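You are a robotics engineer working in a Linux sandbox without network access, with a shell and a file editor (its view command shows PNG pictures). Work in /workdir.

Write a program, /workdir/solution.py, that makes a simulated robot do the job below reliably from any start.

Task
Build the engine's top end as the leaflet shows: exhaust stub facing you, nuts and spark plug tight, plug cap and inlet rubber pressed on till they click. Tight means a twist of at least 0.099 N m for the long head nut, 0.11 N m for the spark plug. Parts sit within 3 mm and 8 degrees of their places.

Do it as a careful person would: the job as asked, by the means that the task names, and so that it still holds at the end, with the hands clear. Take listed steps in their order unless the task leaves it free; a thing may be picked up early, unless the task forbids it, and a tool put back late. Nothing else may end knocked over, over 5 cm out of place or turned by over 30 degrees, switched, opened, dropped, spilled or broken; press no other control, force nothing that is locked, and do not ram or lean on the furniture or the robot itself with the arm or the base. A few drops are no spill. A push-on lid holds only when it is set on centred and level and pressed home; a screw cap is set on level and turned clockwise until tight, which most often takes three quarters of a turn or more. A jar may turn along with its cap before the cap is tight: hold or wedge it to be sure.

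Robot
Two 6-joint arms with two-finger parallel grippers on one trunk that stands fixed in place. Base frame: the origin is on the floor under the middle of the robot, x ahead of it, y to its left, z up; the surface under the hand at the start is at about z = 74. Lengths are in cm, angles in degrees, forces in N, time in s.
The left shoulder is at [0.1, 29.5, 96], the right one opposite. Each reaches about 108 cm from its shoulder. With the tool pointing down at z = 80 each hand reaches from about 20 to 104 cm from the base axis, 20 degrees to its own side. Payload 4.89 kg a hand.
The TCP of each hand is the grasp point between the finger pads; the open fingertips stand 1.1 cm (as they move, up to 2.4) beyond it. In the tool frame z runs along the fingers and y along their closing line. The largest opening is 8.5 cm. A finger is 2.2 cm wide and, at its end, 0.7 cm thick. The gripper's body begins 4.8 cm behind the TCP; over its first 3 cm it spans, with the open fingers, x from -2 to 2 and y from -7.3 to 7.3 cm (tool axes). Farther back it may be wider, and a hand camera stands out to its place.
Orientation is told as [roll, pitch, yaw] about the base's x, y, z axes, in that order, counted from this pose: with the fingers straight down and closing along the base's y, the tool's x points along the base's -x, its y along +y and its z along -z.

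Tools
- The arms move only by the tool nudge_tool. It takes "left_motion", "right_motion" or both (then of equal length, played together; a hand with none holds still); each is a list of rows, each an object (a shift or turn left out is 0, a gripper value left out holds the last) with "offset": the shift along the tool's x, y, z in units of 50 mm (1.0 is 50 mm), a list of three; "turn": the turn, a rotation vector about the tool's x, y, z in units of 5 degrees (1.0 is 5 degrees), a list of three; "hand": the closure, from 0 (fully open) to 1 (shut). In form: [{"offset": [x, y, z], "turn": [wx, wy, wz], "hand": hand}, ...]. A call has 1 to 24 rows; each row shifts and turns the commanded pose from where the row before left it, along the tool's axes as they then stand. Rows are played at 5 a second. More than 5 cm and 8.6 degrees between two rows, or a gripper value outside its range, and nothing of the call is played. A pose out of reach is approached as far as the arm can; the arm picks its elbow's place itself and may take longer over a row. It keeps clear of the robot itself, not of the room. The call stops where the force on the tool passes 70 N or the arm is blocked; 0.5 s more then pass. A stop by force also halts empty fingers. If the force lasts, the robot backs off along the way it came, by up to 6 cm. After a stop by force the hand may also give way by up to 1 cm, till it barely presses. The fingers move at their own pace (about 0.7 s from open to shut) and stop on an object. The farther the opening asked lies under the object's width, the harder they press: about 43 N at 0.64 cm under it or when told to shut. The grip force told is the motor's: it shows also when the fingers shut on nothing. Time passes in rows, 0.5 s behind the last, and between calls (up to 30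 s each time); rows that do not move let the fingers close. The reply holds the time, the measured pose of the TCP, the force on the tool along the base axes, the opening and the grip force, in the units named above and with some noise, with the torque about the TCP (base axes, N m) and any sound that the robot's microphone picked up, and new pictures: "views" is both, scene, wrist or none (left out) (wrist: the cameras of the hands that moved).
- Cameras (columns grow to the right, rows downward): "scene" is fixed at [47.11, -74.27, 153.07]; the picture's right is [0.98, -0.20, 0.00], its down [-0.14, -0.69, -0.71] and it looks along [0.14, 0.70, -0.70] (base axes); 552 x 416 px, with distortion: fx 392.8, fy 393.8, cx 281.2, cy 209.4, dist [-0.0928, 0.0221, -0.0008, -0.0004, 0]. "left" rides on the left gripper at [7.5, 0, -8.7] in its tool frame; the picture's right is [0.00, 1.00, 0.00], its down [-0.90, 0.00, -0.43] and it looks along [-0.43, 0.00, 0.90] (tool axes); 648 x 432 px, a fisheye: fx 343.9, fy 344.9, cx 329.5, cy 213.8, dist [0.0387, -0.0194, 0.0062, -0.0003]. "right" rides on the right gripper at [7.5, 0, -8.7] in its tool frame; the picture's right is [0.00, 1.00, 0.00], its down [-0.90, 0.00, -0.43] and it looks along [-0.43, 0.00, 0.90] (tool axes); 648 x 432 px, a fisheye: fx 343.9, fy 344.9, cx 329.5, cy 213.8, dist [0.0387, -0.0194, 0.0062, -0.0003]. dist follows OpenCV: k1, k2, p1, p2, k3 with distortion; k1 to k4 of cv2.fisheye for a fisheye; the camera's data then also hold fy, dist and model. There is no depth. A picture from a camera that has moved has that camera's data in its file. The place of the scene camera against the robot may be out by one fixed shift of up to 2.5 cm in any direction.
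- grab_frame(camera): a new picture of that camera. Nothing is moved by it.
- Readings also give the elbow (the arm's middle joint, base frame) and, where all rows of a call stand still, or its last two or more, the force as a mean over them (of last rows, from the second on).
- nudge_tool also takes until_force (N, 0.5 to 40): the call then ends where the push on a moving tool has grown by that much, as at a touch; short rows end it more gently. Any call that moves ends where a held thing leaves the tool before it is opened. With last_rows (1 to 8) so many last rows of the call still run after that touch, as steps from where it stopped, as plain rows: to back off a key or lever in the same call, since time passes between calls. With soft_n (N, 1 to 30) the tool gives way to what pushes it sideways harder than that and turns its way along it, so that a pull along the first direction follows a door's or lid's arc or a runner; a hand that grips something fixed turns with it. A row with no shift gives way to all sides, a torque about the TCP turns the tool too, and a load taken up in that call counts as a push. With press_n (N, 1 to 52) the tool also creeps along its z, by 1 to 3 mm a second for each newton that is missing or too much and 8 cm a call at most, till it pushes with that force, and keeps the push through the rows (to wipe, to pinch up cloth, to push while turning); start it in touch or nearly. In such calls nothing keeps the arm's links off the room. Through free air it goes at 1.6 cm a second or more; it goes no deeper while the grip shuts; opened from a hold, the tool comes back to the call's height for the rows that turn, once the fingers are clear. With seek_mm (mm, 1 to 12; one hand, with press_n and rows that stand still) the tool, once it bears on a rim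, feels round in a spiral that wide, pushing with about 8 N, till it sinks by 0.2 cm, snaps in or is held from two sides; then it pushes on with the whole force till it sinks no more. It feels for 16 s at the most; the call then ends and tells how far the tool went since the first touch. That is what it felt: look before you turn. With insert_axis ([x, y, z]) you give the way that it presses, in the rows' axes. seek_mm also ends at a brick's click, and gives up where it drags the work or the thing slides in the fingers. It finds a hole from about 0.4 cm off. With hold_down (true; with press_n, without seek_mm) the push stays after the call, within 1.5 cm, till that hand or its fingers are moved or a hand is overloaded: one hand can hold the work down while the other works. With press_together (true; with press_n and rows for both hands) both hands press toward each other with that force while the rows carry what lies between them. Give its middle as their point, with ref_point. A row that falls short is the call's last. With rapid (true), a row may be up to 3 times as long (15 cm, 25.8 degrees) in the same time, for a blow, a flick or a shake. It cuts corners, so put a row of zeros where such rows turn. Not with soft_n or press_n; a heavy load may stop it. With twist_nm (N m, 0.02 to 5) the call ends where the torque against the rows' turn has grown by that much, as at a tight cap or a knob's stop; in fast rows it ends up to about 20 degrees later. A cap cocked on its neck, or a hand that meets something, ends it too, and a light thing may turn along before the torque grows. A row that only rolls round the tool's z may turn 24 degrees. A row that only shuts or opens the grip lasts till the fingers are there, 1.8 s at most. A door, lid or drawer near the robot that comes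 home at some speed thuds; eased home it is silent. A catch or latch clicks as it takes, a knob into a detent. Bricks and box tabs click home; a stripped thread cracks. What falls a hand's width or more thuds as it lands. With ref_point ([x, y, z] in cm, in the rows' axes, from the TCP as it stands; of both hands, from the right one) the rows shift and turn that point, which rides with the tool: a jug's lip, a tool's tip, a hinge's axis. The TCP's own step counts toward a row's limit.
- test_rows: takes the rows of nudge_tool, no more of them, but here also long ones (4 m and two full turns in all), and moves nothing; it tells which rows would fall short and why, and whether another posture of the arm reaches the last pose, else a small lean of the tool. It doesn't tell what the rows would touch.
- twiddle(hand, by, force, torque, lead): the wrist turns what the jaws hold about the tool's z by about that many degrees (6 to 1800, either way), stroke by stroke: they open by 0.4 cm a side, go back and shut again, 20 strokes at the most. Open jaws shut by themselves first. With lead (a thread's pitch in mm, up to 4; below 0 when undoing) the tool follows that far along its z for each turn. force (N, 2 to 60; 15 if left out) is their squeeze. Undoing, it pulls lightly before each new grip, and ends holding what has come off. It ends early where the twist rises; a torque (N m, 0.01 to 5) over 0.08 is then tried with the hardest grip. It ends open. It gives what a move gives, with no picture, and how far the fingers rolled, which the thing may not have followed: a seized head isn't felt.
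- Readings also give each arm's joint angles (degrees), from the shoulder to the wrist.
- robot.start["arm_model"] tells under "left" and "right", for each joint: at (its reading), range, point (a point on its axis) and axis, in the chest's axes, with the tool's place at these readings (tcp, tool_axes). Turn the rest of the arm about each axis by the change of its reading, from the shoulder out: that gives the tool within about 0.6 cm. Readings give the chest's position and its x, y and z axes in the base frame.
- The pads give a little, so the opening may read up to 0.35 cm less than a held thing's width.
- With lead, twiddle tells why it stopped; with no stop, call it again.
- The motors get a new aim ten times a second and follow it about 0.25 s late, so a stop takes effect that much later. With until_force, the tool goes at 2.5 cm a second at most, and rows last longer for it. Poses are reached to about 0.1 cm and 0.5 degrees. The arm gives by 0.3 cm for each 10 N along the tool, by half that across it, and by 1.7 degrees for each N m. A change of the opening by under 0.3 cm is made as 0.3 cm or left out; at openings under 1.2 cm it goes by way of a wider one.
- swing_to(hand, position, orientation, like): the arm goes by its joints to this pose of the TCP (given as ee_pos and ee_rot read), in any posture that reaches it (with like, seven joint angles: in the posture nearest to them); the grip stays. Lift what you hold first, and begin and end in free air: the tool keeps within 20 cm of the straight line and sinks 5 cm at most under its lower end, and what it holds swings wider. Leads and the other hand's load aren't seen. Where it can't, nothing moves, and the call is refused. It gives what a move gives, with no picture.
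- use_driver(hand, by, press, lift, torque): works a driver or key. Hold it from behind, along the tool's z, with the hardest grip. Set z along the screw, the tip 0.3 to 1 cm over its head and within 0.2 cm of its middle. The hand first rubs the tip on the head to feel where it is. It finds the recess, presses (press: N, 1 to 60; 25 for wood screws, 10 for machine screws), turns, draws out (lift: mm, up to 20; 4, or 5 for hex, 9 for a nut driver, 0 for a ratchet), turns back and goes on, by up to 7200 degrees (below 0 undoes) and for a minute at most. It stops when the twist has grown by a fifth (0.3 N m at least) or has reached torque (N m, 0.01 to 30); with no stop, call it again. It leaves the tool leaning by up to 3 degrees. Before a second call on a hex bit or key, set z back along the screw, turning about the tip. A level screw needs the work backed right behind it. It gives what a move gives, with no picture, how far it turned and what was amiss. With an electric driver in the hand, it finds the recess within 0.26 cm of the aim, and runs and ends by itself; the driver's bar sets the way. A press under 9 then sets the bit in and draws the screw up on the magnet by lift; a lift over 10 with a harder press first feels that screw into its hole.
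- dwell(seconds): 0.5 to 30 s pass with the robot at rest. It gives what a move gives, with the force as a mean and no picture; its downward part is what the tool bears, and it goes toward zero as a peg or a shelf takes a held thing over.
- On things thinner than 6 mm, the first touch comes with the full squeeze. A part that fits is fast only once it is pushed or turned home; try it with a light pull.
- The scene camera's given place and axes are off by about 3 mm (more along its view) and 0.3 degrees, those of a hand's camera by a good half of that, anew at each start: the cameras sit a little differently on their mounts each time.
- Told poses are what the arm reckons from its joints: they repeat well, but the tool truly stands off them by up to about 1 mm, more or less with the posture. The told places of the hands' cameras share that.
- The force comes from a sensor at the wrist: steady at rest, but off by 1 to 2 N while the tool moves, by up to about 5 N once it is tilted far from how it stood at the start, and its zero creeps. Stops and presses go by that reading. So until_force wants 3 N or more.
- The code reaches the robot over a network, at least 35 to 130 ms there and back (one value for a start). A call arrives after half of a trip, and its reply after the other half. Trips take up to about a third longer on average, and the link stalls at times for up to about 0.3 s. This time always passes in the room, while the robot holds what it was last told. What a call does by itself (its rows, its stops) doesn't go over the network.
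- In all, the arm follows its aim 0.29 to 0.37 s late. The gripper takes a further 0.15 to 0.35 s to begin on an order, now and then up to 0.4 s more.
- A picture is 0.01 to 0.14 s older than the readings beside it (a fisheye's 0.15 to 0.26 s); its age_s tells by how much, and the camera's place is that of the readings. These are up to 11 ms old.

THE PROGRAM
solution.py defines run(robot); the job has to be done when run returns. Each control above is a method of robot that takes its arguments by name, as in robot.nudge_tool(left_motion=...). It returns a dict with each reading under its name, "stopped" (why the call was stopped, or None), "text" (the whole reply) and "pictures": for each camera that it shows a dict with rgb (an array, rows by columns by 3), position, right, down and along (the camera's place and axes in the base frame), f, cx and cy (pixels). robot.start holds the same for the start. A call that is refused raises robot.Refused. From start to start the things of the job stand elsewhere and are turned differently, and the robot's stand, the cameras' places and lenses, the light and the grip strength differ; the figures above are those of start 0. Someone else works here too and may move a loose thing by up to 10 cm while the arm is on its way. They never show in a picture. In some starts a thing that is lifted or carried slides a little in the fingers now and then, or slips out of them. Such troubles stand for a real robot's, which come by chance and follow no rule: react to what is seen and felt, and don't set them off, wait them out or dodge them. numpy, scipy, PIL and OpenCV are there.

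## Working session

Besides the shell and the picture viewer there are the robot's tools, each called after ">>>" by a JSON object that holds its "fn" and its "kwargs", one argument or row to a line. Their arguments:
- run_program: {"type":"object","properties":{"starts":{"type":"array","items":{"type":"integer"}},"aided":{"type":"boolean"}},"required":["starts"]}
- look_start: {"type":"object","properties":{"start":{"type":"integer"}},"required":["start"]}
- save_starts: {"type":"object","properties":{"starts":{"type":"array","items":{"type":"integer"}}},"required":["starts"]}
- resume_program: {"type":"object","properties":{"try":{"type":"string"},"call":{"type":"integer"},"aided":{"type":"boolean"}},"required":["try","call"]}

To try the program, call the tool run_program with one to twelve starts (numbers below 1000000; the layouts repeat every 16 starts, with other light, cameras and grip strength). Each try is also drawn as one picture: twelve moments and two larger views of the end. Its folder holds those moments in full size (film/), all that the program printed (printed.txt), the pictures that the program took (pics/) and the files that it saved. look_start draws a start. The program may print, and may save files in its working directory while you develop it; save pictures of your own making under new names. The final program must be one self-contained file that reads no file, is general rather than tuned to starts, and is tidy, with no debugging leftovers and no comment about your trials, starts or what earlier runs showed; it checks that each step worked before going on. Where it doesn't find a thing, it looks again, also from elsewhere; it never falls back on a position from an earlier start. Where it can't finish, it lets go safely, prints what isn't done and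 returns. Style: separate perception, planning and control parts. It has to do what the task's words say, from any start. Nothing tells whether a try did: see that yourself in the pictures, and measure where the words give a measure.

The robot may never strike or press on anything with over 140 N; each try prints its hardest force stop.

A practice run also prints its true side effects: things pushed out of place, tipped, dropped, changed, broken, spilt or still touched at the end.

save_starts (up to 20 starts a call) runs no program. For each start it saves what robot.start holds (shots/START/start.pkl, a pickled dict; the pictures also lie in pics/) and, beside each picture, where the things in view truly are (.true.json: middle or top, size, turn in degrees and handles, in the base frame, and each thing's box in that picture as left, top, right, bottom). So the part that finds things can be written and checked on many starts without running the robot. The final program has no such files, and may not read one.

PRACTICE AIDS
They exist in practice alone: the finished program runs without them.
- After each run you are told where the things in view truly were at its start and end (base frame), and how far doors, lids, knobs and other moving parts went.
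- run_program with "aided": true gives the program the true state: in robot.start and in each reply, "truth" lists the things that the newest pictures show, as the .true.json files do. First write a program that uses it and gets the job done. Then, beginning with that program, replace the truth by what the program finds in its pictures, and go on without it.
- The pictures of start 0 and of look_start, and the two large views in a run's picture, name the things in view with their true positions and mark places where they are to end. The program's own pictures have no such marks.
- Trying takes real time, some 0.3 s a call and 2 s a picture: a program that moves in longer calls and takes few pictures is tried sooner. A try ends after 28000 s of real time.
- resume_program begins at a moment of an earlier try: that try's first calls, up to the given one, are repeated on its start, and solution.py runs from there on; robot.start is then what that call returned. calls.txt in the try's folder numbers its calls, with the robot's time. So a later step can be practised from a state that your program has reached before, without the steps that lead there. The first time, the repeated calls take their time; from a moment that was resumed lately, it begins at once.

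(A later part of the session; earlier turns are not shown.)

```bash
cd /workdir && cat src/c_fit.py src/d_find.py
```

```text
# ======================================================================================
# Perception: pictures, and fitting a shape's edges to them
# ======================================================================================

def sample(image, uv):
    """Bilinear values of an image at the pixels uv (any leading dimensions)."""
    flat = np.nan_to_num(uv, nan=-9.0).reshape(-1, 2).astype(np.float32)
    width = 1000
    padded = np.resize(flat, (-(-len(flat) // width), width, 2))
    values = cv2.remap(image, padded, None, cv2.INTER_LINEAR, borderMode=cv2.BORDER_REPLICATE)
    return values.reshape((-1,) + image.shape[2:])[:len(flat)].reshape(uv.shape[:-1] + image.shape[2:])


class View:
    """A fisheye picture with the pose of its camera (x right, y down, z ahead) and of the hand that bears it."""

    def __init__(self, picture, camera, tool, width):
        self.rgb = np.asarray(picture['rgb'], np.float32)
        self.focal = np.array([picture['f'], picture['fy']], float)
        self.centre = np.array([picture['cx'], picture['cy']], float)
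        self.distortion = np.array(picture['dist'], float)[:4]
        self.tool, self.width = tool, round(width, 1)
        self.camera, self.eye = camera, camera[:3, 3]
        self.size = np.array(self.rgb.shape[1::-1])
        self.smooth = cv2.GaussianBlur(self.rgb, (0, 0), 0.7)
        self.cache = {}

    def seat(self, mount):
        """Puts the camera at a newly measured pose in the tool frame."""
        self.camera = self.tool @ mount
        self.eye = self.camera[:3, 3]

    def project(self, points):
        local = (points - self.eye) @ self.camera[:3, :3]
        radius = np.maximum(np.hypot(local[..., 0], local[..., 1]), 1e-9)
        theta = np.minimum(np.arctan2(radius, local[..., 2]), 1.5)
        k, t = self.distortion, theta * theta
        bent = theta * (1 + t * (k[0] + t * (k[1] + t * (k[2] + t * k[3]))))
        return local[..., :2] * (bent / radius)[..., None] * self.focal + self.centre

    def rays(self, uv):
        xy = (np.asarray(uv, float) - self.centre) / self.focal
        bent = np.maximum(np.linalg.norm(xy, axis=-1, keepdims=True), 1e-9)
        theta, k = bent, self.distortion
        for _ in range(5):
            t = theta * theta
            theta = bent / (1 + t * (k[0] + t * (k[1] + t * (k[2] + t * k[3]))))
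        return np.concatenate([xy / bent * np.sin(theta), np.cos(theta)], -1) @ self.camera[:3, :3].T

    def on_level(self, uv, z):
        rays = self.rays(uv)
        return self.eye + rays * (z - self.eye[2]) / np.minimum(rays[..., 2:], -1e-3)

    def inside(self, uv, margin=4):
        return np.all((uv >= margin) & (uv <= self.size - 1 - margin), -1)

    def shades(self, uv):
        """Light, red and yellow of each pixel, as log ratios to the greyish colour that prevails at the pixels uv."""
        logs = np.log(self.smooth + 10)
        some = sample(logs, uv)
        middle = np.median(some[np.argsort(np.ptp(some, axis=1))[:len(some) // 2 + 1]], 0)
        for _ in range(3):
            middle = np.median(some[np.argsort(np.ptp(some - middle, axis=1))[:len(some) // 2 + 1]], 0)
        return (logs - middle) @ np.array([[1 / 3, 1, 0.5], [1 / 3, -1, 0.5], [1 / 3, 0, -1]], np.float32)

    def behind_hand(self, points, grown=0.1):
        to_tool = inverse(self.tool)
        return hand_shape(self.width).hides(apply(to_tool, points), apply(to_tool, self.eye), grown)

    def covered_by(self, placed):
        """A mask of the pixels that these (shape, pose) pairs cover."""
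        mask = np.zeros(self.rgb.shape[:2], np.uint8)
        for shape, place in placed:
            for solid in shape.solids:
                points = apply(place, solid.wire)
                points = points[unit(points - self.eye) @ self.camera[:3, 2] > 0.15]
                if len(points) > 2:
                    hull = cv2.convexHull(np.round(8 * self.project(points)).astype(np.int32))
                    cv2.fillConvexPoly(mask, hull, 1, shift=3)
        return mask


@dataclass
class Fit:
    pose: np.ndarray
    support: float
    count: int
    spread: np.ndarray = None


class EdgeFitter:
    """Finds the pose of a shape from its edges in some views.

    `tint` weighs red, green and blue into the channel in which the shape's tones hold.
    `others` are (shape, pose) pairs that may hide it. With `riding`, poses count from each view's tool.
    """

    def __init__(self, shape, views, tint=(0.33, 0.34, 0.33), others=(), creases=True, riding=False, hand=True):
        self.shape, self.views, self.others = shape, views, others
        self.tint, self.creases, self.riding, self.hand = np.array(tint, np.float32), creases, riding, hand

    def edges(self, view, place):
        """The visible edge points (in the shape's frame), their normals in the picture and their tones."""
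        place = view.tool @ place if self.riding else place
        points, tangents, outward, tones = self.shape.edges_seen_from(apply(inverse(place), view.eye), self.creases)
        world = apply(place, points)
        uv = view.project(world)
        along = view.project(apply(place, points + 0.02 * tangents)) - uv
        out = view.project(apply(place, points + 0.02 * outward)) - uv
        normals = unit(along[:, ::-1] * [1, -1])
        normals *= np.where(np.sum(normals * out, 1) < 0, -1, 1)[:, None]
        scale = 0.02 * view.focal[0] / np.linalg.norm(world - view.eye, axis=1)
        keep = view.inside(uv) & (np.linalg.norm(along, axis=1) > 0.2 * scale)
        if self.hand:
            keep &= ~view.behind_hand(world)
        keep[keep] = ~hidden_by(self.others, world[keep], view.eye)
        return points[keep], normals[keep], tones[keep]

    def strength(self, change, tones):
        """How much a colour change per pixel (outward) looks like an edge of these tones."""
        signed = np.maximum(-tones * (change @ self.tint), 0)
        return np.where(tones == 0, np.sqrt(np.mean(change ** 2, -1)), signed)

    def search(self, starts, offsets, blur=1.5, keep=1):
        """The best-looking poses among `starts` each moved by each of `offsets`, as (score, pose)."""
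        found = []
        for place in starts:
            total, count = np.zeros(len(offsets)), 0
            for view in self.views:
                points, normals, tones = self.edges(view, place)
                if not len(points):
                    continue
                thin = max(1, len(points) // 150)
                points, normals, tones = points[::thin], normals[::thin], tones[::thin]
                if blur not in view.cache:
                    view.cache[blur] = cv2.GaussianBlur(view.rgb, (0, 0), blur)
                trial = apply(place, points) + offsets[:, None]
                uv = view.project(apply(view.tool, trial) if self.riding else trial)
                change = sample(view.cache[blur], uv + blur * normals) - sample(view.cache[blur], uv - blur * normals)
                strength = self.strength(change, tones)
                total += np.sum(strength / (strength + 25), 1)
                count += len(points)
            best = int(np.argmax(total))
            found.append((total[best] / (count + 10), moved(place, offsets[best])))
        return sorted(found, key=lambda f: -f[0])[:keep]

    def match(self, view, uv, normals, tones, reach):
        """Distance to the likeliest edge along each normal, and that edge's strength."""
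        steps = np.arange(-reach - 1.5, reach + 1.6, 0.5)
        line = uv[:, None] + steps[:, None] * normals[:, None]
        beside = normals[:, None, ::-1] * [1, -1]
        profile = sum(sample(view.smooth, line + k * beside) for k in (-1, 0, 1)) / 3
        strength = self.strength(profile[:, 2:] - profile[:, :-2], tones[:, None])
        steps = steps[2:-2]
        before, middle, after = strength[:, :-2], strength[:, 1:-1], strength[:, 2:]
        merit = np.where((middle >= before) & (middle > after), middle / (middle + 12), 0) * np.exp(-0.7 * (steps / reach) ** 2)
        best = np.argmax(merit, 1)
        pick = np.arange(len(uv)), best
        bend = np.minimum(before[pick] - 2 * middle[pick] + after[pick], -1e-6)
        distance = steps[best] + 0.25 * np.clip((before[pick] - after[pick]) / bend, -1, 1)
        return distance, np.where(merit[pick] > 0, middle[pick], 0)

    def refine(self, place, freedom, reaches=(5, 4, 3, 2, 2, 1.5), about=None):
        """Least squares on edge distances. freedom: how far the pose may be off, in x, y, z and about them."""
        freedom = np.maximum(np.asarray(freedom, float), 1e-4) * np.r_[1, 1, 1, np.radians([1, 1, 1])]
        prior, total = np.diag(freedom ** -2.0), np.zeros(6)
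        support, count, information = 0.0, 0, prior
        for reach in reaches:
            pivot = place[:3, 3] if about is None else about
            slopes, distances, strengths = [np.zeros((0, 6))], [np.zeros(0)], [np.zeros(0)]
            for view in self.views:
                points, normals, tones = self.edges(view, place)
                if not len(points):
                    continue
                frame = view.tool if self.riding else np.eye(4)
                points = apply(place, points)
                uv = view.project(apply(frame, points))
                distance, strength = self.match(view, uv, normals, tones, reach)
                slope = np.stack([np.sum((view.project(apply(frame, points + 1e-3 * e)) - uv) * normals, 1) * 1e3
                                  for e in (X, Y, Z)], 1)
                slopes.append(np.c_[slope, np.cross(points - pivot, slope)])
                distances.append(distance)
                strengths.append(strength)
            slope, distance, strength = np.vstack(slopes), np.concatenate(distances), np.concatenate(strengths)
            step = np.zeros(6)
            for _ in range(4):
                weight = strength ** 2 / (strength ** 2 + 36) / (1 + ((distance - slope @ step) / (0.3 * reach)) ** 2) ** 2
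                information = prior + (slope.T * weight) @ slope
                step = np.linalg.solve(information, (slope.T * weight) @ distance - prior @ total)
            total += step
            spin = pose(axes=Rotation.from_rotvec(step[3:]).as_matrix())
            place = pose(pivot + step[:3]) @ spin @ pose(-pivot) @ place
            count = len(distance)
            support = float(np.sum((np.abs(distance - slope @ step) < 1.0) & (strength > 3)) / (count + 5))
        return Fit(place, support, count, np.sqrt(np.diag(np.linalg.inv(information))))


# ======================================================================================
# Perception: finding the things of the job
# ======================================================================================

def measure_mount(views):
    """The camera's pose in the tool frame, from pictures that show the fully open fingers."""
    fitter = EdgeFitter(open_pad_edges(), views, riding=True, hand=False)
    rough = fitter.search([np.eye(4)], lattice(0.5, 0.05, (-0.4, -0.2, 0, 0.2, 0.4)), 1.0)[0][1]
    fit = fitter.refine(rough, (0.3, 0.3, 0.3, 0.15, 0.15, 0.15), (3, 2, 2, 1.5), about=CAMERA_MOUNT[:3, 3])
    return inverse(fit.pose) @ inverse(views[0].tool) @ views[0].camera


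@dataclass(eq=False)
class Thing:
    kind: Kind
    pose: np.ndarray
    contrast: float = 1.0  # how its colour stands out
    support: float = 1.0   # the share of its edges that were seen
    fitted: bool = False

    @property
    def belief(self):
        return self.contrast * self.support

    @property
    def small(self):
        """Whether it is light enough to give way to a finger."""
        return not self.fitted and (self.kind.radius > 0 or self.kind is WASHER)

    @property
    def middle(self):
        return apply(self.pose, (0, 0, self.kind.height / 2))


class World:
    """What is known of the table and the things on it."""

    def __init__(self, table):
        self.table, self.outline, self.things = table, None, []

    def inland(self, spot):
        """How far a spot lies within the table's outline."""
        return np.inf if self.outline is None else cv2.pointPolygonTest(self.outline, (float(spot[0]), float(spot[1])), True)

    @property
    def engine(self):
        return self.loose(ENGINE)[0].pose

    def loose(self, kind):
        return [thing for thing in self.things if thing.kind is kind and not thing.fitted]

    def placed(self, without=()):
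        return [(thing.kind.shape, thing.pose) for thing in self.things if thing not in without]

    def relief(self, without=()):
        """All that may hide a thing which lies on the table or on a slab."""
        return [(thing.kind.shape.relief if thing.kind in (ENGINE, BOARD, RACK) else thing.kind.shape, thing.pose)
                for thing in self.things if thing not in without]

    def floor(self, spots):
        """The height of the table, or of the slab on it, at these spots (x, y)."""
        spots = np.asarray(spots, float)[..., :2]
        heights = np.full(spots.shape[:-1], self.table)
        for thing in self.things:
            if thing.kind in (ENGINE, BOARD, RACK):
                local = (spots - thing.pose[:2, 3]) @ thing.pose[:2, :2]
                on = np.all((local > thing.kind.patch.min(0)) & (local < thing.kind.patch.max(0)), -1)
                heights = np.where(on, self.table + thing.kind.patch_height, heights)
        return heights


class Mosaic:
    """Views laid onto a level grid, in which patches of a kind's colour are looked for."""

    STEP = 0.25

    def __init__(self, views, low, high, table):
        self.views = views
        self.grid = np.stack(np.meshgrid(*(np.arange(a, b, self.STEP) for a, b in zip(low, high)), indexing='ij'), -1)
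        self.hands = [view.covered_by([(hand_shape(view.width), view.tool)]) for view in views]
        around = pose(np.r_[np.add(low, high) / 2, table])
        self.shades = []
        for view, hand in zip(views, self.hands):
            uv = view.project(apply(around, lattice(45, 1.5)))
            uv = uv[view.inside(uv) & (sample(hand, uv) == 0)]
            self.shades.append(view.shades(np.r_[uv, [view.centre]]))

    def layer(self, cue, heights, hiders):
        """The cue's mean over the views at these heights, and how well each cell is seen (0 to 1)."""
        points = np.dstack([self.grid, np.broadcast_to(heights, self.grid.shape[:2])])
        total, seen = 0.0, 1e-6
        for view, hand, shades in zip(self.views, self.hands, self.shades):
            clear = 1 - cv2.dilate(hand | view.covered_by(hiders), np.ones((3, 3))).astype(np.float32)
            uv = view.project(points)
            weight = sample(clear, uv) * view.inside(uv) * (2000 / np.sum((points - view.eye) ** 2, -1)) ** 1.5
            total = total + weight * sample(cue(*shades.transpose(2, 0, 1)).astype(np.float32), uv)
            seen = seen + weight
        return (total / seen).astype(np.float32), (seen / (seen + 0.3)).astype(np.float32)

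    def table_outline(self, table):
        """The rectangle round the largest plain area."""
        plain = ndimage.binary_opening(self.layer(greyish, table, [])[0] > 0.55, np.ones((9, 9)))
        labels, count = ndimage.label(plain)
        if count:
            cells = self.grid[labels == 1 + np.argmax(np.bincount(labels.flat)[1:])]
            return cv2.boxPoints(cv2.minAreaRect(cells.astype(np.float32)))
        return None

    def patches(self, kind, heights, hiders):
        """Where the kind's patch stands out most from its surroundings, as (contrast, x, y, yaw)."""
        layer, seen = self.layer(kind.cue, heights + kind.patch_height, hiders)
        size = np.linalg.norm(kind.patch, axis=1).max()
        moat = round(0.45 * kind.radius / self.STEP)
        rim = moat + int(np.clip(0.6 * size, 0.75, 1.75) / self.STEP)
        half = int(size / self.STEP) + rim + 1
        bearings = np.degrees(np.arctan2(*np.mgrid[-half:half + 1, -half:half + 1]))
        bands = [np.abs(wrap(bearings - a, 180)) < 23 for a in (0, 45, 90, 135)] if kind.yaws is ROUND else [1]

        def mean(kernel, slack):
            kernel = kernel / kernel.sum()
            return cv2.filter2D(layer * seen, -1, kernel) / (cv2.filter2D(seen, -1, kernel) + slack)
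        contrasts = []
        for yaw in kind.yaws:
            corners = kind.patch @ turn(Z, yaw)[:2, :2].T / self.STEP + half
            inside = cv2.fillConvexPoly(np.zeros(bearings.shape, np.float32), np.round(8 * corners[:, ::-1]).astype(np.int32), 1, shift=3)
            away = ndimage.distance_transform_edt(1 - inside)
            around = ((away > moat + 0.2) & (away < rim + 0.2)).astype(np.float32)
            contrasts.append(mean(inside, 0.15) - np.max([mean(around * band, 0.01) for band in bands], 0))
        best, turned = np.max(contrasts, 0), np.take(kind.yaws, np.argmax(contrasts, 0))
        tops = (best == ndimage.maximum_filter(best, int(max(size, 1.2) / self.STEP) * 2 - 1)) & (best > 0.04)
        return sorted(zip(best[tops], *self.grid[tops].T, turned[tops]), reverse=True)


def rests(kind, world, x, y, yaw):
    """For each way in which a thing may rest on a level floor, its poses with its patch at x, y and turned by yaw."""
    floor = float(world.floor((x, y)))
    if not kind.radius:
        heights = [world.table] if kind.height == 0 else [floor] + [world.table + RAIL_TOP] * (kind.height < 0.5)
        alike = range(0, int(kind.period), 360 if kind.yaws is FACING else kind.yaws.stop)
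        return [[upright((x, y, z), yaw + a) for z in heights for a in alike]]
    turns = range(0, 180, 20) if kind.yaws is ROUND else (-12, 0, 12)
    ends = (0, 180) if kind in (PLUG, CAP) else (0,)
    on_side = [upright((x, y, floor), yaw + a + end) @ lying(kind.height, kind.radius) for a in turns for end in ends]
    on_end = [upright((x, y, floor), a) for a in np.arange(0, kind.period, 20)]
    return [on_side] if kind is PLUG else [on_side, on_end]


def views_of(point, views, hiders, most):
    """The nearest views that show a point."""
    def shows(view):
        spot = np.array([point])
        return view.inside(view.project(spot), 15)[0] and not view.behind_hand(spot)[0] and not hidden_by(hiders, spot, view.eye)[0]
    return sorted(filter(shows, views), key=lambda view: np.linalg.norm(view.eye - point))[:most]


def best_fit(fitter, starts, reach, freedom, heights=(0.0,)):
    """The best fit that grows from any of the starting poses, each of which may be off by `reach`."""
    pixel = np.mean([np.linalg.norm(view.eye - (view.tool @ starts[0] if fitter.riding else starts[0])[:3, 3]) / view.focal[0]
                     for view in fitter.views])
    blur = 1.5 if reach < 20 * pixel else 3.0
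    rough = fitter.search(starts, lattice(reach, max(1.4 * blur * pixel, reach / 14), heights), blur, keep=3)
    return max((fitter.refine(place, freedom) for score, place in rough if score > 0.8 * rough[0][0] - 1e-9),
               key=lambda fit: fit.support)


def leanings(kind, place):
    """A pose tipped about its middle, a little and a little more, to all sides."""
    middle = pose(apply(place, (0, 0, kind.height / 2)))
    ways = range(0, 360, 45) if place[2, 2] > 0.7 else (heading(place[:3, 2]) + a for a in (90, 270))
    return [place] + [middle @ turn(level(way), lean) @ inverse(middle) @ place for way in ways for lean in (11, 23)]


def fit_loose(kind, views, world, spot, reach, hiders):
    """Fits a thing that rests near spot (x, y, yaw): on a level floor, or leaning if that suits the pictures better."""
    fitter = EdgeFitter(kind.shape, views, kind.tint, hiders)
    fits = [best_fit(fitter, starts, reach, (0.5, 0.5, 0.03, 0.3, 0.3, 8)) for starts in rests(kind, world, *spot)]
    best = max(fits, key=lambda fit: fit.support)
    if kind.radius and best.support < 0.85:
        leaning = max((best_fit(fitter, leanings(kind, fit.pose), 0.6, (0.5, 0.5, 0.4, 8, 8, 8), (-0.6, -0.3, 0, 0.3, 0.6))
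                       for fit in fits), key=lambda fit: fit.support)
        if leaning.support > best.support + 0.1 and leaning.pose[2, 3] > world.table:
            return leaning
    return best


def detect(kind, mosaic, world, most):
    """Things that may be of this kind and are not known yet, the likeliest first."""
    ignored = [thing for thing in world.things if thing.kind in (BOARD, RACK) and kind.height < 0.5]
    hiders = world.relief(ignored)
    heights = world.floor(mosaic.grid) if kind.radius else world.table + (RAIL_TOP if kind.height == 0.2 else 0)
    things = []
    patches = [patch for patch in mosaic.patches(kind, heights, hiders) if kind is LEAFLET or world.inland(patch[1:3]) > 0]
    for contrast, x, y, yaw in patches[:most]:
        views = views_of((x, y, world.floor((x, y)) + kind.patch_height + 0.3), mosaic.views, hiders, 4)
        if views:
            fit = fit_loose(kind, views, world, (x, y, yaw), {ENGINE: 5, LEAFLET: 8}.get(kind, 1.2), hiders)
            thing = Thing(kind, fit.pose, contrast, fit.support)
            if all(shape.distance(apply(inverse(place), [thing.middle]))[0] > 0.7 * kind.radius or not kind.radius for shape, place in hiders):
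                things.append(thing)
    return sorted(things, key=lambda thing: -thing.belief)


def is_sure(thing):
    """Whether a find from close views can be trusted."""
    return thing.support > 0.45 and (thing.belief > 0.1 or not thing.small)


def fit_again(thing, view, world):
    """The fit of a known thing that is seen from a new place, near where it was."""
    fitter = EdgeFitter(thing.kind.shape, [view], thing.kind.tint, world.relief([thing]))
    return best_fit(fitter, [thing.pose], 0.4, (0.2, 0.2, 0.005, 0.1, 0.1, 1))


def fit_held(kind, view, hold):
    """The fit of a held part in the tool frame: near `hold`, unless the picture shows that it has slid."""
    fitter = EdgeFitter(SQUEEZED_RUBBER if kind is RUBBER else kind.shape, [view], kind.tint, riding=True)
    if kind is RUBBER:
        hold = hold @ turn(Z, heading(hold[1]) - 90)
    holds = [hold @ turn(Z, a) for a in ((0, 15, 30, 45) if kind.period == 60 else (0,))]
    steady = max((fitter.refine(place, (0.15, 0.03, 0.01, 0.5, 1, 0.5), (3, 2, 2, 1.5)) for place in holds),
                 key=lambda fit: fit.support)
    pads = shift(z=fingertip(view.width) - 0.5)
    starts = [pads @ turn(Y, a) @ inverse(pads) @ steady.pose for a in range(-24, 25, 6)]
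    rough = fitter.search(starts, lattice(1.2, 0.1)[:, [0, 2, 1]], 1.0, keep=3)
    slid = max((fitter.refine(place, (0.3, 0.03, 0.3, 0.5, 5, 0.5)) for _, place in rough), key=lambda fit: fit.support)
    return slid if slid.support > steady.support + 0.12 else steady


def fit_engine(views, world, hiders=()):
    """The fit of the crankcase with the barrel and the head as far as they are on."""
    body = [thing for thing in world.things if thing.kind is ENGINE or thing.fitted and thing.kind in (BARREL, HEAD)]
    shape = Assembly([(thing.kind.shape, inverse(world.engine) @ thing.pose) for thing in body])
    fitter = EdgeFitter(shape, views, others=world.placed(body) + list(hiders))
    return best_fit(fitter, [world.engine], 0.5, (0.3, 0.3, 0.01, 0.03, 0.03, 0.3))


def fit_on_engine(place, frame, views, world):
    """The fit, in the crankcase's frame, of a part that sits anywhere on its guide; `frame` is its pose at height 0."""
    engine = fit_engine(views, world, [(place.kind.shape, world.engine @ shift(z=place.seat) @ frame)]).pose
    others = [(shape, engine @ inverse(world.engine) @ where) for shape, where in world.placed()]
    fitter = EdgeFitter(place.kind.shape, views, place.kind.tint, others)
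    starts = [engine @ shift(z=height) @ frame @ turn(Z, a) for a in ((0, 20, 40) if place.kind.period == 60 else (0,))
              for height in np.arange(place.seat, place.entry + 0.3, 0.25)]
    rough = fitter.search(starts, lattice(0.1, 0.1), 1.0, keep=3)
    fit = max((fitter.refine(start, (0.1, 0.1, 0.2, 3, 3, 3), (3, 2, 2, 1.5)) for _, start in rough), key=lambda fit: fit.support)
    return replace(fit, pose=inverse(engine) @ fit.pose)
```

```bash
cd /workdir && cat src/e_plan1.py src/e_plan2_sight.py
```

```text
# ======================================================================================
# Planning: the arms' kinematics, and ways that keep clear of things
# ======================================================================================

def swept_angle(start, end, axis):
    return np.arctan2(np.sum(np.cross(start, end) * axis, -1), np.sum(start * end, -1))


class Kinematics:
    """An arm whose joints 2 to 4 are parallel, in the posture family (elbow up) in which it starts."""

    MARGINS = np.array([5, 5, 8, 6, 6, 3])

    def __init__(self, model, chest):
        real = [i for i, (low, high) in enumerate(model['range']) if high > low]
        self.real = real
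        self.rest = np.array(model['at'], float)[real]
        self.low, self.high = np.array(model['range'], float)[real].T
        self.points = apply(chest, np.array(model['point'])[real])
        self.axes = unit(np.array(model['axis'])[real] @ chest[:3, :3].T)
        self.tool = chest @ pose(model['tcp'], nearest_rotation(np.array(model['tool_axes']).T))
        self.wrist = self.points[5] + self.axes[5] * ((self.points[4] - self.points[5]) @ self.axes[5])
        elbow, forearm_end, knuckle = self.points[2:5]
        spheres = [(1, *(self.points[1] + k * (elbow - self.points[0])), 7.0) for k in (0.5, 0.75, 1)]
        spheres += [(2, *(elbow + k * (forearm_end - elbow)), 5.5) for k in np.linspace(0, 1, 8)]
        spheres += [(3, *((forearm_end + knuckle) / 2), 5.5), (3, *knuckle, 6.0), (4, *((knuckle + self.wrist) / 2), 5.0),
                    (4, *self.wrist, 6.0), (4, *(self.wrist + 5 * self.tool[:3, 2]), 4.8)]
        self.spheres = np.array(spheres)

    def links(self, joints):
        """How each link has moved from where it was at the start, for rows of joint angles."""
        angles = np.radians(np.atleast_2d(joints) - self.rest)
        motion, motions = np.eye(4), []
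        for point, axis, angle in zip(self.points, self.axes, angles.T):
            step = np.tile(np.eye(4), (len(angle), 1, 1))
            step[:, :3, :3] = Rotation.from_rotvec(angle[:, None] * axis).as_matrix()
            step[:, :3, 3] = point - step[:, :3, :3] @ point
            motion = motion @ step
            motions.append(motion)
        return np.stack(motions, 1)

    def tools(self, joints):
        return self.links(joints)[:, 5] @ self.tool

    def body(self, joints, hand):
        """Centres and radii of spheres that cover the arm and the spheres `hand` on its tool."""
        links = self.links(joints)
        frames = np.concatenate([links[:, self.spheres[:, 0].astype(int)],
                                 np.repeat(links[:, 5:] @ self.tool, len(hand), 1)], 1)
        spheres = np.vstack([self.spheres[:, 1:], hand])
        return np.einsum('nsij,sj->nsi', frames[..., :3, :3], spheres[:, :3]) + frames[..., :3, 3], spheres[:, 3]

    def solve(self, tools):
        """Joint angles for each tool pose; a row of NaN where the arm does not get there."""
        tools = np.concatenate([self.tool[None], np.reshape(tools, (-1, 4, 4))])
        across, along = tools[:, :3, 0], tools[:, :3, 2]
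        wrist = tools[:, :3, :3] @ apply(inverse(self.tool), self.wrist) + tools[:, :3, 3] - self.points[0]
        bearing = np.arctan2(wrist[:, 1], wrist[:, 0])
        side = np.sign(np.cross(wrist[0], self.axes[1])[2])
        with np.errstate(invalid='ignore'):
            slew = bearing + side * np.arccos(wrist[0] @ self.axes[1] / np.hypot(wrist[:, 0], wrist[:, 1]))
            normal = np.c_[np.cos(slew), np.sin(slew), np.zeros(len(slew))]
            link = self.wrist - self.points[4]
            fifth = unit(np.cross(normal, along))
            fifth *= np.sign(fifth[0] @ link)

            def in_plane(vectors):
                return np.sum(vectors * np.cross(Z, normal), 1) + 1j * vectors[..., 2]
            reach = in_plane(wrist - np.linalg.norm(link) * fifth)
            upper = in_plane(self.points[2] - self.points[0])[0]
            fore = reach[0] - upper
            bend = np.arccos((abs(reach) ** 2 - abs(upper) ** 2 - abs(fore) ** 2) / (2 * abs(upper * fore)))
            bend = np.sign(np.angle(fore / upper)) * (bend - bend[0])
            lift = np.angle(reach / (upper + fore * np.exp(1j * bend)))
            angles = np.c_[slew, lift, bend, np.angle(in_plane(fifth)) - lift - bend,
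                           swept_angle(normal, along, fifth), swept_angle(fifth, across, along)]
            senses = np.sign(np.sum(self.axes * [Z, normal[0], normal[0], normal[0], fifth[0], along[0]], 1))
            middle = (self.low + self.high) / 2
            joints = middle + wrap(self.rest + np.degrees(angles[1:] - angles[0]) * senses - middle)
            good = np.all((joints >= self.low + self.MARGINS) & (joints <= self.high - self.MARGINS), 1)
            good &= np.abs(np.sum(normal * along, 1))[1:] < 0.95
        return np.where(good[:, None], joints, np.nan)


class Obstacles:
    """The table, things given as (shape, pose), and spheres."""

    def __init__(self, table, things, centres=np.zeros((0, 3)), radii=np.zeros(0)):
        self.table, self.things, self.centres, self.radii = table, things, centres, radii

    def clearance(self, centres, radii, enough=4.0):
        """For each row of spheres, its least distance from anything, up to `enough`."""
        least = np.minimum((centres[..., 2] - radii - self.table).min(1), enough)
        for shape, place in self.things:
            least = np.minimum(least, (shape.distance(apply(inverse(place), centres), radii + enough) - radii).min(1))
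        for centre, radius in zip(self.centres, self.radii):
            least = np.minimum(least, (np.linalg.norm(centres - centre, axis=-1) - radii).min(1) - radius)
        return least


class Planner:
    """Plans for one arm, whose tool carries the spheres `hand`, among obstacles."""

    WEIGHTS = np.array([1.5, 1.3, 1, 0.6, 0.5, 0.3])

    def __init__(self, kinematics, hand, obstacles):
        self.kinematics, self.hand, self.obstacles = kinematics, hand, obstacles

    def clearance(self, joints):
        joints = np.atleast_2d(joints)
        result = np.full(len(joints), -np.inf)
        reached = ~np.isnan(joints).any(1)
        if reached.any():
            result[reached] = self.obstacles.clearance(*self.kinematics.body(joints[reached], self.hand))
        return result

    def room_at(self, tools):
        """The clearance at each tool pose; minus infinity out of reach."""
        return self.clearance(self.kinematics.solve(tools))

    def room_along(self, tools):
        """The least clearance along a run of tool poses that the joints can follow without a jump."""
        joints = self.kinematics.solve(tools)
        if np.isnan(joints).any() or np.abs(np.diff(joints, axis=0)).max(initial=0) > 60:
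            return -np.inf
        return float(self.clearance(joints).min())

    def free(self, start, end, margins):
        """Whether the straight way between two postures keeps margins that grow from both ends on."""
        count = int(np.abs((end - start) * self.WEIGHTS).max() / 1.5) + 2
        joints = np.linspace(start, end, count)
        tips = self.kinematics.tools(joints)[:, :3, 3]
        wanted = np.minimum.reduce([np.full(count, 3.0),
                                    margins[0] + 0.25 * np.linalg.norm(tips - tips[0], axis=1),
                                    margins[1] + 0.25 * np.linalg.norm(tips - tips[-1], axis=1)])
        return bool(np.all(self.clearance(joints) >= wanted - 0.05))

    def route(self, start, end):
        """Postures from start to end with free straight ways between them, or None."""
        rooms = np.minimum(self.clearance([start, end]), 3.0)
        first, last = rooms - 0.2 * np.abs(rooms) - 0.05
        if self.free(start, end, (first, last)):
            return [start, end]
        exits = self.detours(start, first)
        entries = self.detours(end, last)
        for out, back in sorted(itertools.product(exits, entries), key=lambda pair: self.length(start, *pair, end))[:150]:
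            if self.free(out, back, (first if out is start else 3.0, last if back is end else 3.0)):
                return [start] + [q for q in (out, back) if q is not start and q is not end] + [end]
        return None

    def detours(self, joints, margin):
        """The posture itself, and freely reached postures above it and nearer to the arm's base."""
        tool = self.kinematics.tools(joints)[0]
        inward = unit((self.kinematics.points[0] - tool[:3, 3]) * [1, 1, 0])
        offsets = [up * Z + back * inward + aside * np.cross(Z, inward)
                   for up in (0, 8, 16, 26, 36) for back in (0, 8, 18, 30) for aside in (-12, 0, 12)]
        trials = self.kinematics.solve([moved(tool, offset) for offset in offsets])
        trials = trials[self.clearance(trials) >= 3.0]
        return [joints] + [q for q in trials if self.free(joints, q, (margin, 3.0))]

    @classmethod
    def length(cls, *postures):
        return float(np.linalg.norm(np.diff(postures, axis=0) * cls.WEIGHTS, axis=1).sum())


# ======================================================================================
# Planning: where to look from
# ======================================================================================

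def camera_poses(eyes, target, aside=6.0):
    """Camera poses at each eye, in every roll, with the target a little off the middle, away from the fingers."""
    cameras = []
    for eye in eyes:
        ahead = unit(target - eye)
        for roll in range(0, 360, 30):
            right = unit(np.cross(level(roll), ahead))
            cameras.append(pose(eye, np.c_[right, np.cross(ahead, right), ahead]))
    return np.array(cameras) @ turn(X, -aside)


def vantages(planner, mount, joints, target, eyes, costs, hiders=()):
    """Tool poses from which the camera has a free sight of the target, the handiest first."""
    eyes, costs = np.asarray(eyes), np.asarray(costs, float)
    rim = target + np.r_[[np.zeros(3)], np.c_[circle(0.9, corners=4), np.zeros(4)]]
    costs = costs + [3 * np.mean(hidden_by(hiders, rim, eye)) for eye in eyes]
    tools = camera_poses(eyes, target) @ inverse(mount)
    postures = planner.kinematics.solve(tools)
    costs = np.repeat(costs, len(tools) // len(eyes)) + np.linalg.norm((postures - joints) * Planner.WEIGHTS, axis=1) / 200
    order = [i for i in np.argsort(costs) if np.isfinite(costs[i])]
    for first in range(0, len(order), 40):
        batch = order[first:first + 40]
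        yield from (tools[i] for i, room in zip(batch, planner.clearance(postures[batch])) if room >= 2.0)


def close_eyes(target, distance, taken):
    """Places for the camera round a target, with their costs; those far from the views already taken are cheap."""
    eyes, costs = [], []
    for farther, slant, bearing in itertools.product((0, 4, 9), (12, 25, 38, 50), range(0, 360, 30)):
        way = apply(turn(level(bearing), slant), Z)
        apart = min((angle_between(way, view.eye - target) for view in taken), default=90)
        eyes.append(target + (distance + farther) * way)
        costs.append(farther / 10 + abs(slant - 25) / 50 + max(0, 38 - apart) / 12)
    return eyes, costs
```

```bash
cd /workdir && cat src/e_plan3_grasp.py
```

```text
# ======================================================================================
# Planning: how to take a part, set it in its place and turn it
# ======================================================================================

@dataclass(frozen=True)
class Handle:
    """Where the fingers close on a part that stands upright."""
    width: float          # what the jaws close on
    height: float         # the spot between the pads ...
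    depth: float          # ... and how far below it the fingers may reach
    leans: tuple          # how the fingers may lean about their closing line
    aside: float = 0.0    # a part with a bore is taken by its wall, this far from its middle
    bare: float = 0.0     # taken from the side, this much of its foot stays clear of the fingers
    squeeze: float = 0.0  # the opening asked for


HANDLES = {RUBBER: Handle(3.56, 2.1, 0.9, (0, 15, 30), bare=0.6, squeeze=3.15),
           DOWEL: Handle(1.12, 1.1, 0.85, (24, 32, 0), bare=-0.3),
           GREEN: Handle(2.23, 0.1, 0.3, (0,), aside=3.27),
           BARREL: Handle(2.77, 6.2, 0.9, (0, 10), aside=3.42),
           COPPER: Handle(1.94, 0.1, 0.27, (0,), aside=3.03),
           HEAD: Handle(2.81, 2.05, 0.62, (0, 10, 20)),
           WASHER: Handle(1.6, 0.1, 0.52, (0, 14, 26)),
           NUT: Handle(1.4, 2.1, 1.1, (0, 15, 30), bare=0.75),
           PLUG: Handle(1.12, 4.0, 1.1, (0, 15, 30), bare=2.9),
           CAP: Handle(2.0, 3.3, 1.3, (0, 15, 30), bare=1.5)}


@dataclass
class Grip:
    part: np.ndarray        # the part's pose, or one that looks the same
    tool: np.ndarray
    width: float
    cost: float
    span: float = 0.0       # given if the part may turn as the jaws close: what they have to open round
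    opening: float = 0.0
    back: np.ndarray = None  # the direction from which the hand comes

    @property
    def hold(self):
        return inverse(self.tool) @ self.part


def pinch(frame, lean, depth, width):
    """The tool closing along the frame's y on its origin, the lowest corner of the fingers `depth` below that."""
    sine, cosine = math.sin(math.radians(abs(lean))), math.cos(math.radians(lean))
    beside = min(1.1, 0.5 * depth / max(sine, 1e-6))
    beyond = (depth - beside * sine) / cosine
    return frame @ DOWN @ turn(Y, lean) @ shift(x=math.copysign(1.1 - beside, lean), z=beyond - fingertip(width))


def both_ways(leans):
    return sorted({sign * lean for lean in leans for sign in (-1, 1)})


def standing_grips(kind, part, floor):
    handle = HANDLES[kind]
    depth = handle.depth if kind.radius else min(handle.depth, max(part[2, 3] - floor, 0) + handle.height - 0.02)
    step = 90 if handle.aside else 180 if kind is HEAD else 15
    leans = handle.leans if depth > 0.4 else [0]
    for yaw, side, lean in itertools.product(range(0, 360, step), both_ways([handle.aside]), both_ways(leans)):
        frame = part @ turn(Z, yaw) @ shift(0, side, handle.height)
        cost = 0.1 * handle.leans.index(abs(lean)) + 0.05 * (lean < 0) + 2 * abs(frame[2, 1])
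        yield Grip(part, pinch(frame, lean, depth, handle.width), handle.width, cost)


def lying_grips(kind, part):
    """Grips from the side that lean toward the part's top."""
    handle, axis = HANDLES[kind], part[:3, 2]
    depth = min(kind.radius - 0.12, 1.3)
    for roll, sense, lean in itertools.product((0, -12, 12), (-1, 1), (30, 40, 20, 10, 50)):
        frame = pose(part[:3, 3], np.c_[sense * axis, unit(np.cross(Z, sense * axis)), unit(Z - axis[2] * axis)])
        lower_finger = (handle.width / 2 + 1.0) * math.sin(math.radians(abs(roll)))
        tool = pinch(frame @ turn(X, roll), sense * lean, depth - lower_finger, handle.width)
        corners = apply(inverse(part) @ tool, [(x, 0, fingertip(handle.width)) for x in (-1.1, 1.1)])
        cost = abs(roll) / 20 + abs(lean - 33) / 60 + 0.35 * (sense > 0)
        if depth - lower_finger > 0.35:
            yield Grip(part, moved(tool, (handle.bare - corners[:, 2].min()) * axis), handle.width, cost)


def moving_grips(thing, floor):
    """Grips from all sides on a small part, which only serve to move it."""
    kind, axis = thing.kind, thing.pose[:3, 2]
    width, depth = HANDLES[kind].width, min(thing.middle[2] - floor - 0.12, 1.3)
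    for yaw, lean in itertools.product(np.arange(0, 360, 22.5), both_ways(range(0, 61, 12))):
        frame = upright(thing.middle, heading(axis) + yaw)
        along = min(abs(frame[:3, 1] @ axis), 1.0)
        across = math.sqrt(1 - along ** 2)
        span = round(2 * (kind.height * along + 2 * kind.radius * across) + 0.2) / 2
        yield Grip(thing.pose, pinch(frame, lean, depth, width), width, 1 + abs(lean) / 60 + 1.5 * along * across, span)


def shunning(grips, failures):
    """The grips, dearer where they are like a tool pose that has failed."""
    def alike(tool, other):
        return gap(tool, other)[0] < 2 and abs(tool[:3, 1] @ other[:3, 1]) > 0.92 and tool[:3, 2] @ other[:3, 2] > 0.95
    return [replace(grip, cost=grip.cost + 0.6 * sum(alike(grip.tool, other) for other in failures)) for grip in grips]


def grips_of(thing, floor):
    """The ways to take a thing for fitting, the best first. A plain tube may go on with either end."""
    kind, parts = thing.kind, [thing.pose]
    if kind in (RUBBER, DOWEL, NUT):
        parts.append(thing.pose @ shift(z=kind.height) @ turn(X, 180))
    grips = []
    for part in parts:
        if part[2, 2] > 0.7:
            grips += standing_grips(kind, part, floor)
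        elif part[2, 2] > -0.7:
            grips += lying_grips(kind, part)
    return sorted(grips, key=lambda grip: grip.cost)


def way_out(tool, back, length=5.0):
    """Tool poses that rise a little and then draw back."""
    return [moved(tool, offset) for offset in (0 * Z, 0.5 * Z, *(0.8 * Z + k * length * back for k in (0, 0.3, 0.6, 1)))]


def rooms_along(planner, ways):
    """The clearance at each pose of some ways of equal length; minus infinity where the joints can't follow."""
    ways = np.asarray(ways)
    joints = planner.kinematics.solve(ways).reshape(*ways.shape[:2], -1)
    with np.errstate(invalid='ignore'):
        joints[~(np.abs(np.diff(joints, axis=1)).max((1, 2)) < 60)] = np.nan
    return planner.clearance(joints.reshape(-1, 6)).reshape(ways.shape[:2]), joints


def strain(joints):
    """A cost for a posture in which the arm is nearly stretched out."""
    return max(0.0, 1 - joints[2] / 40)


def clear_grips(planner_for, grips, joints):
    """Those of the grips that the hand can come to, each with its opening and way, the best first.

    planner_for(widths, small) gives a planner for these openings among the large things, or among the small ones.
    """
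    found = []
    for (width, span), play in itertools.product({(grip.width, grip.span) for grip in grips}, (1.4, 0.8)):
        options = [replace(grip, opening=min((span or width) + play, FULL_OPENING), back=back) for grip in grips
                   if grip.span == span for back in ([Z] if grip.tool[2, 2] < -0.99 else [Z, -grip.tool[:3, 2]])]
        ways = [way_out(grip.tool, grip.back) for grip in options]
        rooms, postures = rooms_along(planner_for((width, options[0].opening), False), ways)
        good = np.flatnonzero(rooms.min(1) > -0.06)
        if len(good):
            crowding = rooms_along(planner_for((options[0].opening,), True), np.take(ways, good, 0))[0].min(1)
            for i, beside in zip(good, crowding):
                options[i].cost += (2 * max(0, 0.5 - rooms[i, 1:].min()) + 0.5 * (rooms[i, 0] < 0) + 0.3 * (play < 1)
                                    + 1.5 * ramp(-beside, -0.4, 0.2) + 0.5 * strain(postures[i, 0])
                                    + Planner.length(joints, postures[i, -1]) / 1500)
                found.append(options[i])
    return sorted(found, key=lambda grip: grip.cost)


@dataclass
class Setting:
    frame: np.ndarray   # the part's pose on the crankcase, at height 0
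    opening: float
    back: np.ndarray
    cost: float

    def tool(self, engine, height, hold):
        return engine @ shift(z=height) @ self.frame @ inverse(hold)


HOVER = 2.0


def settings_for(planner_for, place, engine, hold, width, joints):
    """The ways in which a held part can be lowered into its place and let go, the best first."""
    kind = place.kind
    tips = [(0, 0)] + [(way, lean) for lean in {WASHER: (6, 12), COPPER: (3,), GREEN: (3,)}.get(kind, ()) for way in range(-45, 46, 45)]
    frames = [(shift(*place.spot) @ turn(level(way + 270), lean) @ turn(Z, yaw), lean / 12)
              for way, lean in tips for yaw in np.arange(0, 360, 15 if kind.period < 90 else kind.period)]
    opening = width + (1.3 if HANDLES[kind].aside or kind is RUBBER else 0.9)
    options, ways = [], []
    for frame, cost in frames:
        setting = Setting(frame, opening, Z, cost)
        down = [setting.tool(engine, height, hold) for height in np.linspace(place.entry + HOVER, place.release, 5)]
        for back in [Z] + ([-down[-1][:3, 2]] if kind.radius else []):
            options.append(replace(setting, back=back))
            ways.append(down + [moved(down[-1], k * back) for k in (1.5, 3, 5)])
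    rooms, postures = rooms_along(planner_for((width, opening), False), ways)
    found = []
    for setting, room, posture in zip(options, rooms, postures):
        if room.min() > -0.06:
            setting.cost += (2 * max(0, 0.5 - room.min()) + 0.1 * max(0, 1.5 - room[-1]) + 0.5 * strain(posture[0])
                             + Planner.length(joints, posture[0]) / 1000)
            found.append(setting)
    return sorted(found, key=lambda setting: setting.cost)


def direct_grips(planner_for, grips, place, engine, joints):
    """Those of the clear grips in which the part can go straight to its place, the best first."""
    costs, found = {}, []
    for grip in grips:
        alike = tuple(np.round(grip.hold[:3, 0 if place.kind.period == 360 else 2:], 1).flat)
        if alike not in costs:
            settings = settings_for(planner_for, place, engine, grip.hold, grip.width, joints)
            costs[alike] = settings[0].cost if settings else None
        if costs[alike] is not None:
            found.append(replace(grip, cost=grip.cost + costs[alike]))
    return sorted(found, key=lambda grip: grip.cost)


def free_spots(world, near, size):
    """Spots on the bare table, clear of its edge and of the things on it, the nearest first."""
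    spots = np.r_[near[:2], world.table] + lattice(45, 3)
    room = np.min([shape.distance(apply(inverse(place), spots + height * Z)) - 0.3 * height
                   for shape, place in world.placed() for height in (0.5, 4, 8)]
                  + [[world.inland(spot) - 2 for spot in spots]], 0) - size
    costs = np.linalg.norm(spots - near, axis=1) / 30 + np.maximum(6 - room, 0)
    return [spots[i] for i in np.argsort(costs) if room[i] > 1.5]


def grips_at(spot, grip, floor):
    """A grip that was made on a floor at this height, carried over to a spot and turned in several ways."""
    foot = apply(grip.tool, (0, 0, fingertip(grip.width)))
    moves = (upright(spot, yaw) @ shift(-foot[0], -foot[1], -floor) for yaw in range(0, 360, 45))
    return [replace(grip, part=move @ grip.part, tool=move @ grip.tool, cost=0.0) for move in moves]


def seated_grips(thing):
    """Grips on the end of a seated dowel, whose stud passes beside the hand."""
    width = HANDLES[DOWEL].width
    return [Grip(thing.pose, pinch(thing.pose @ turn(Z, yaw) @ shift(z=1.55), lean, 0.5, width), width, abs(abs(lean) - 26) / 60)
            for yaw in range(0, 360, 15) for lean in both_ways((22, 30, 40))]


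def pushes_for(planner_for, thing, joints):
    """Tool poses with the fingertips just above a part's top, the best first."""
    width = 2.2 if thing.kind is RUBBER else 0.0
    top = thing.pose @ shift(z=thing.kind.height + 1.5)
    options = [Grip(thing.pose, top @ turn(Z, yaw) @ DOWN @ turn(Y, lean) @ shift(x=0.8 * np.sign(lean), z=-fingertip(width)),
                    width, abs(lean) / 15, opening=width, back=Z) for yaw in range(0, 360, 30) for lean in both_ways((0, 8, 16, 25))]
    ways = [[moved(push.tool, -1.8 * Z)] + way_out(push.tool, Z) for push in options]
    rooms, postures = rooms_along(planner_for((width,), False), ways)
    return sorted((replace(push, cost=push.cost + strain(posture[-1]) + Planner.length(joints, posture[-1]) / 1000)
                   for push, room, posture in zip(options, rooms, postures) if room.min() > 0), key=lambda push: push.cost)


@dataclass(frozen=True)
class Thread:
    """How a part is screwed on."""
    flats: float   # its width across the flats
    height: float  # how far above its seat the fingers end
    pace: float    # degrees a row

    @property
    def opening(self):
        return self.flats * 2 / math.sqrt(3) + 0.9


THREADS = {NUT: Thread(1.3, 1.8, 24.0), PLUG: Thread(2.1, 1.7, 15.0)}


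@dataclass
class Stroke:
    """The way of the fingers clockwise round a screwed part, by `sweep`."""
    axis: np.ndarray  # the part's frame at the stroke's start
    grip: np.ndarray  # the tool in that frame
    sweep: float
    cost: float
    back = Z

    @property
    def upright(self):
        return self.grip[2, 2] < -0.999

    def tool(self, angle):
        return self.axis @ turn(Z, -angle) @ self.grip

    def angle_of(self, tool):
        return wrap(-heading((inverse(self.axis) @ tool @ inverse(self.grip))[:3, 0]) - 60) + 60


def strokes_for(planner_for, seat, thread, joints):
    """The strokes that can turn a part whose seat is at this pose, the best first."""
    options = [Stroke(seat @ turn(Z, start), pinch(shift(z=thread.height + 0.8), lean, 0.8, thread.flats), sweep,
                      0.3 * (lean != 0) + abs(lean) / 40 + (120 - sweep) / 60)
               for lean in both_ways((0, 8, 14, 22, 30)) for sweep in (120, 90, 60) for start in range(0, 360, 15)]
    ways = [[stroke.tool(share * (stroke.sweep + 8)) for share in np.linspace(1, 0, 9)] + way_out(stroke.tool(0), Z)[3:]
            for stroke in options]
    rooms, postures = rooms_along(planner_for((thread.flats, thread.opening), False), ways)
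    return sorted((replace(stroke, cost=stroke.cost + 2 * max(0, 0.4 - room.min()) + 1.5 * max(map(strain, posture[:9]))
                           + Planner.length(joints, posture[-1]) / 1000)
                   for stroke, room, posture in zip(options, rooms, postures) if room.min() > 0), key=lambda stroke: stroke.cost)


def load_spheres(kind, hold):
    """Spheres in the tool frame that cover a held part."""
    low, high = kind.shape.box
    radius = min(0.7, kind.height / 2 + 0.2)
    spans = [np.linspace(a + 0.5 * radius, b - 0.5 * radius, math.ceil((b - a) / 2.4) + 1) for a, b in zip(low, high)]
    points = apply(hold, list(itertools.product(*spans)))
    return np.c_[points, np.full(len(points), radius)]
```

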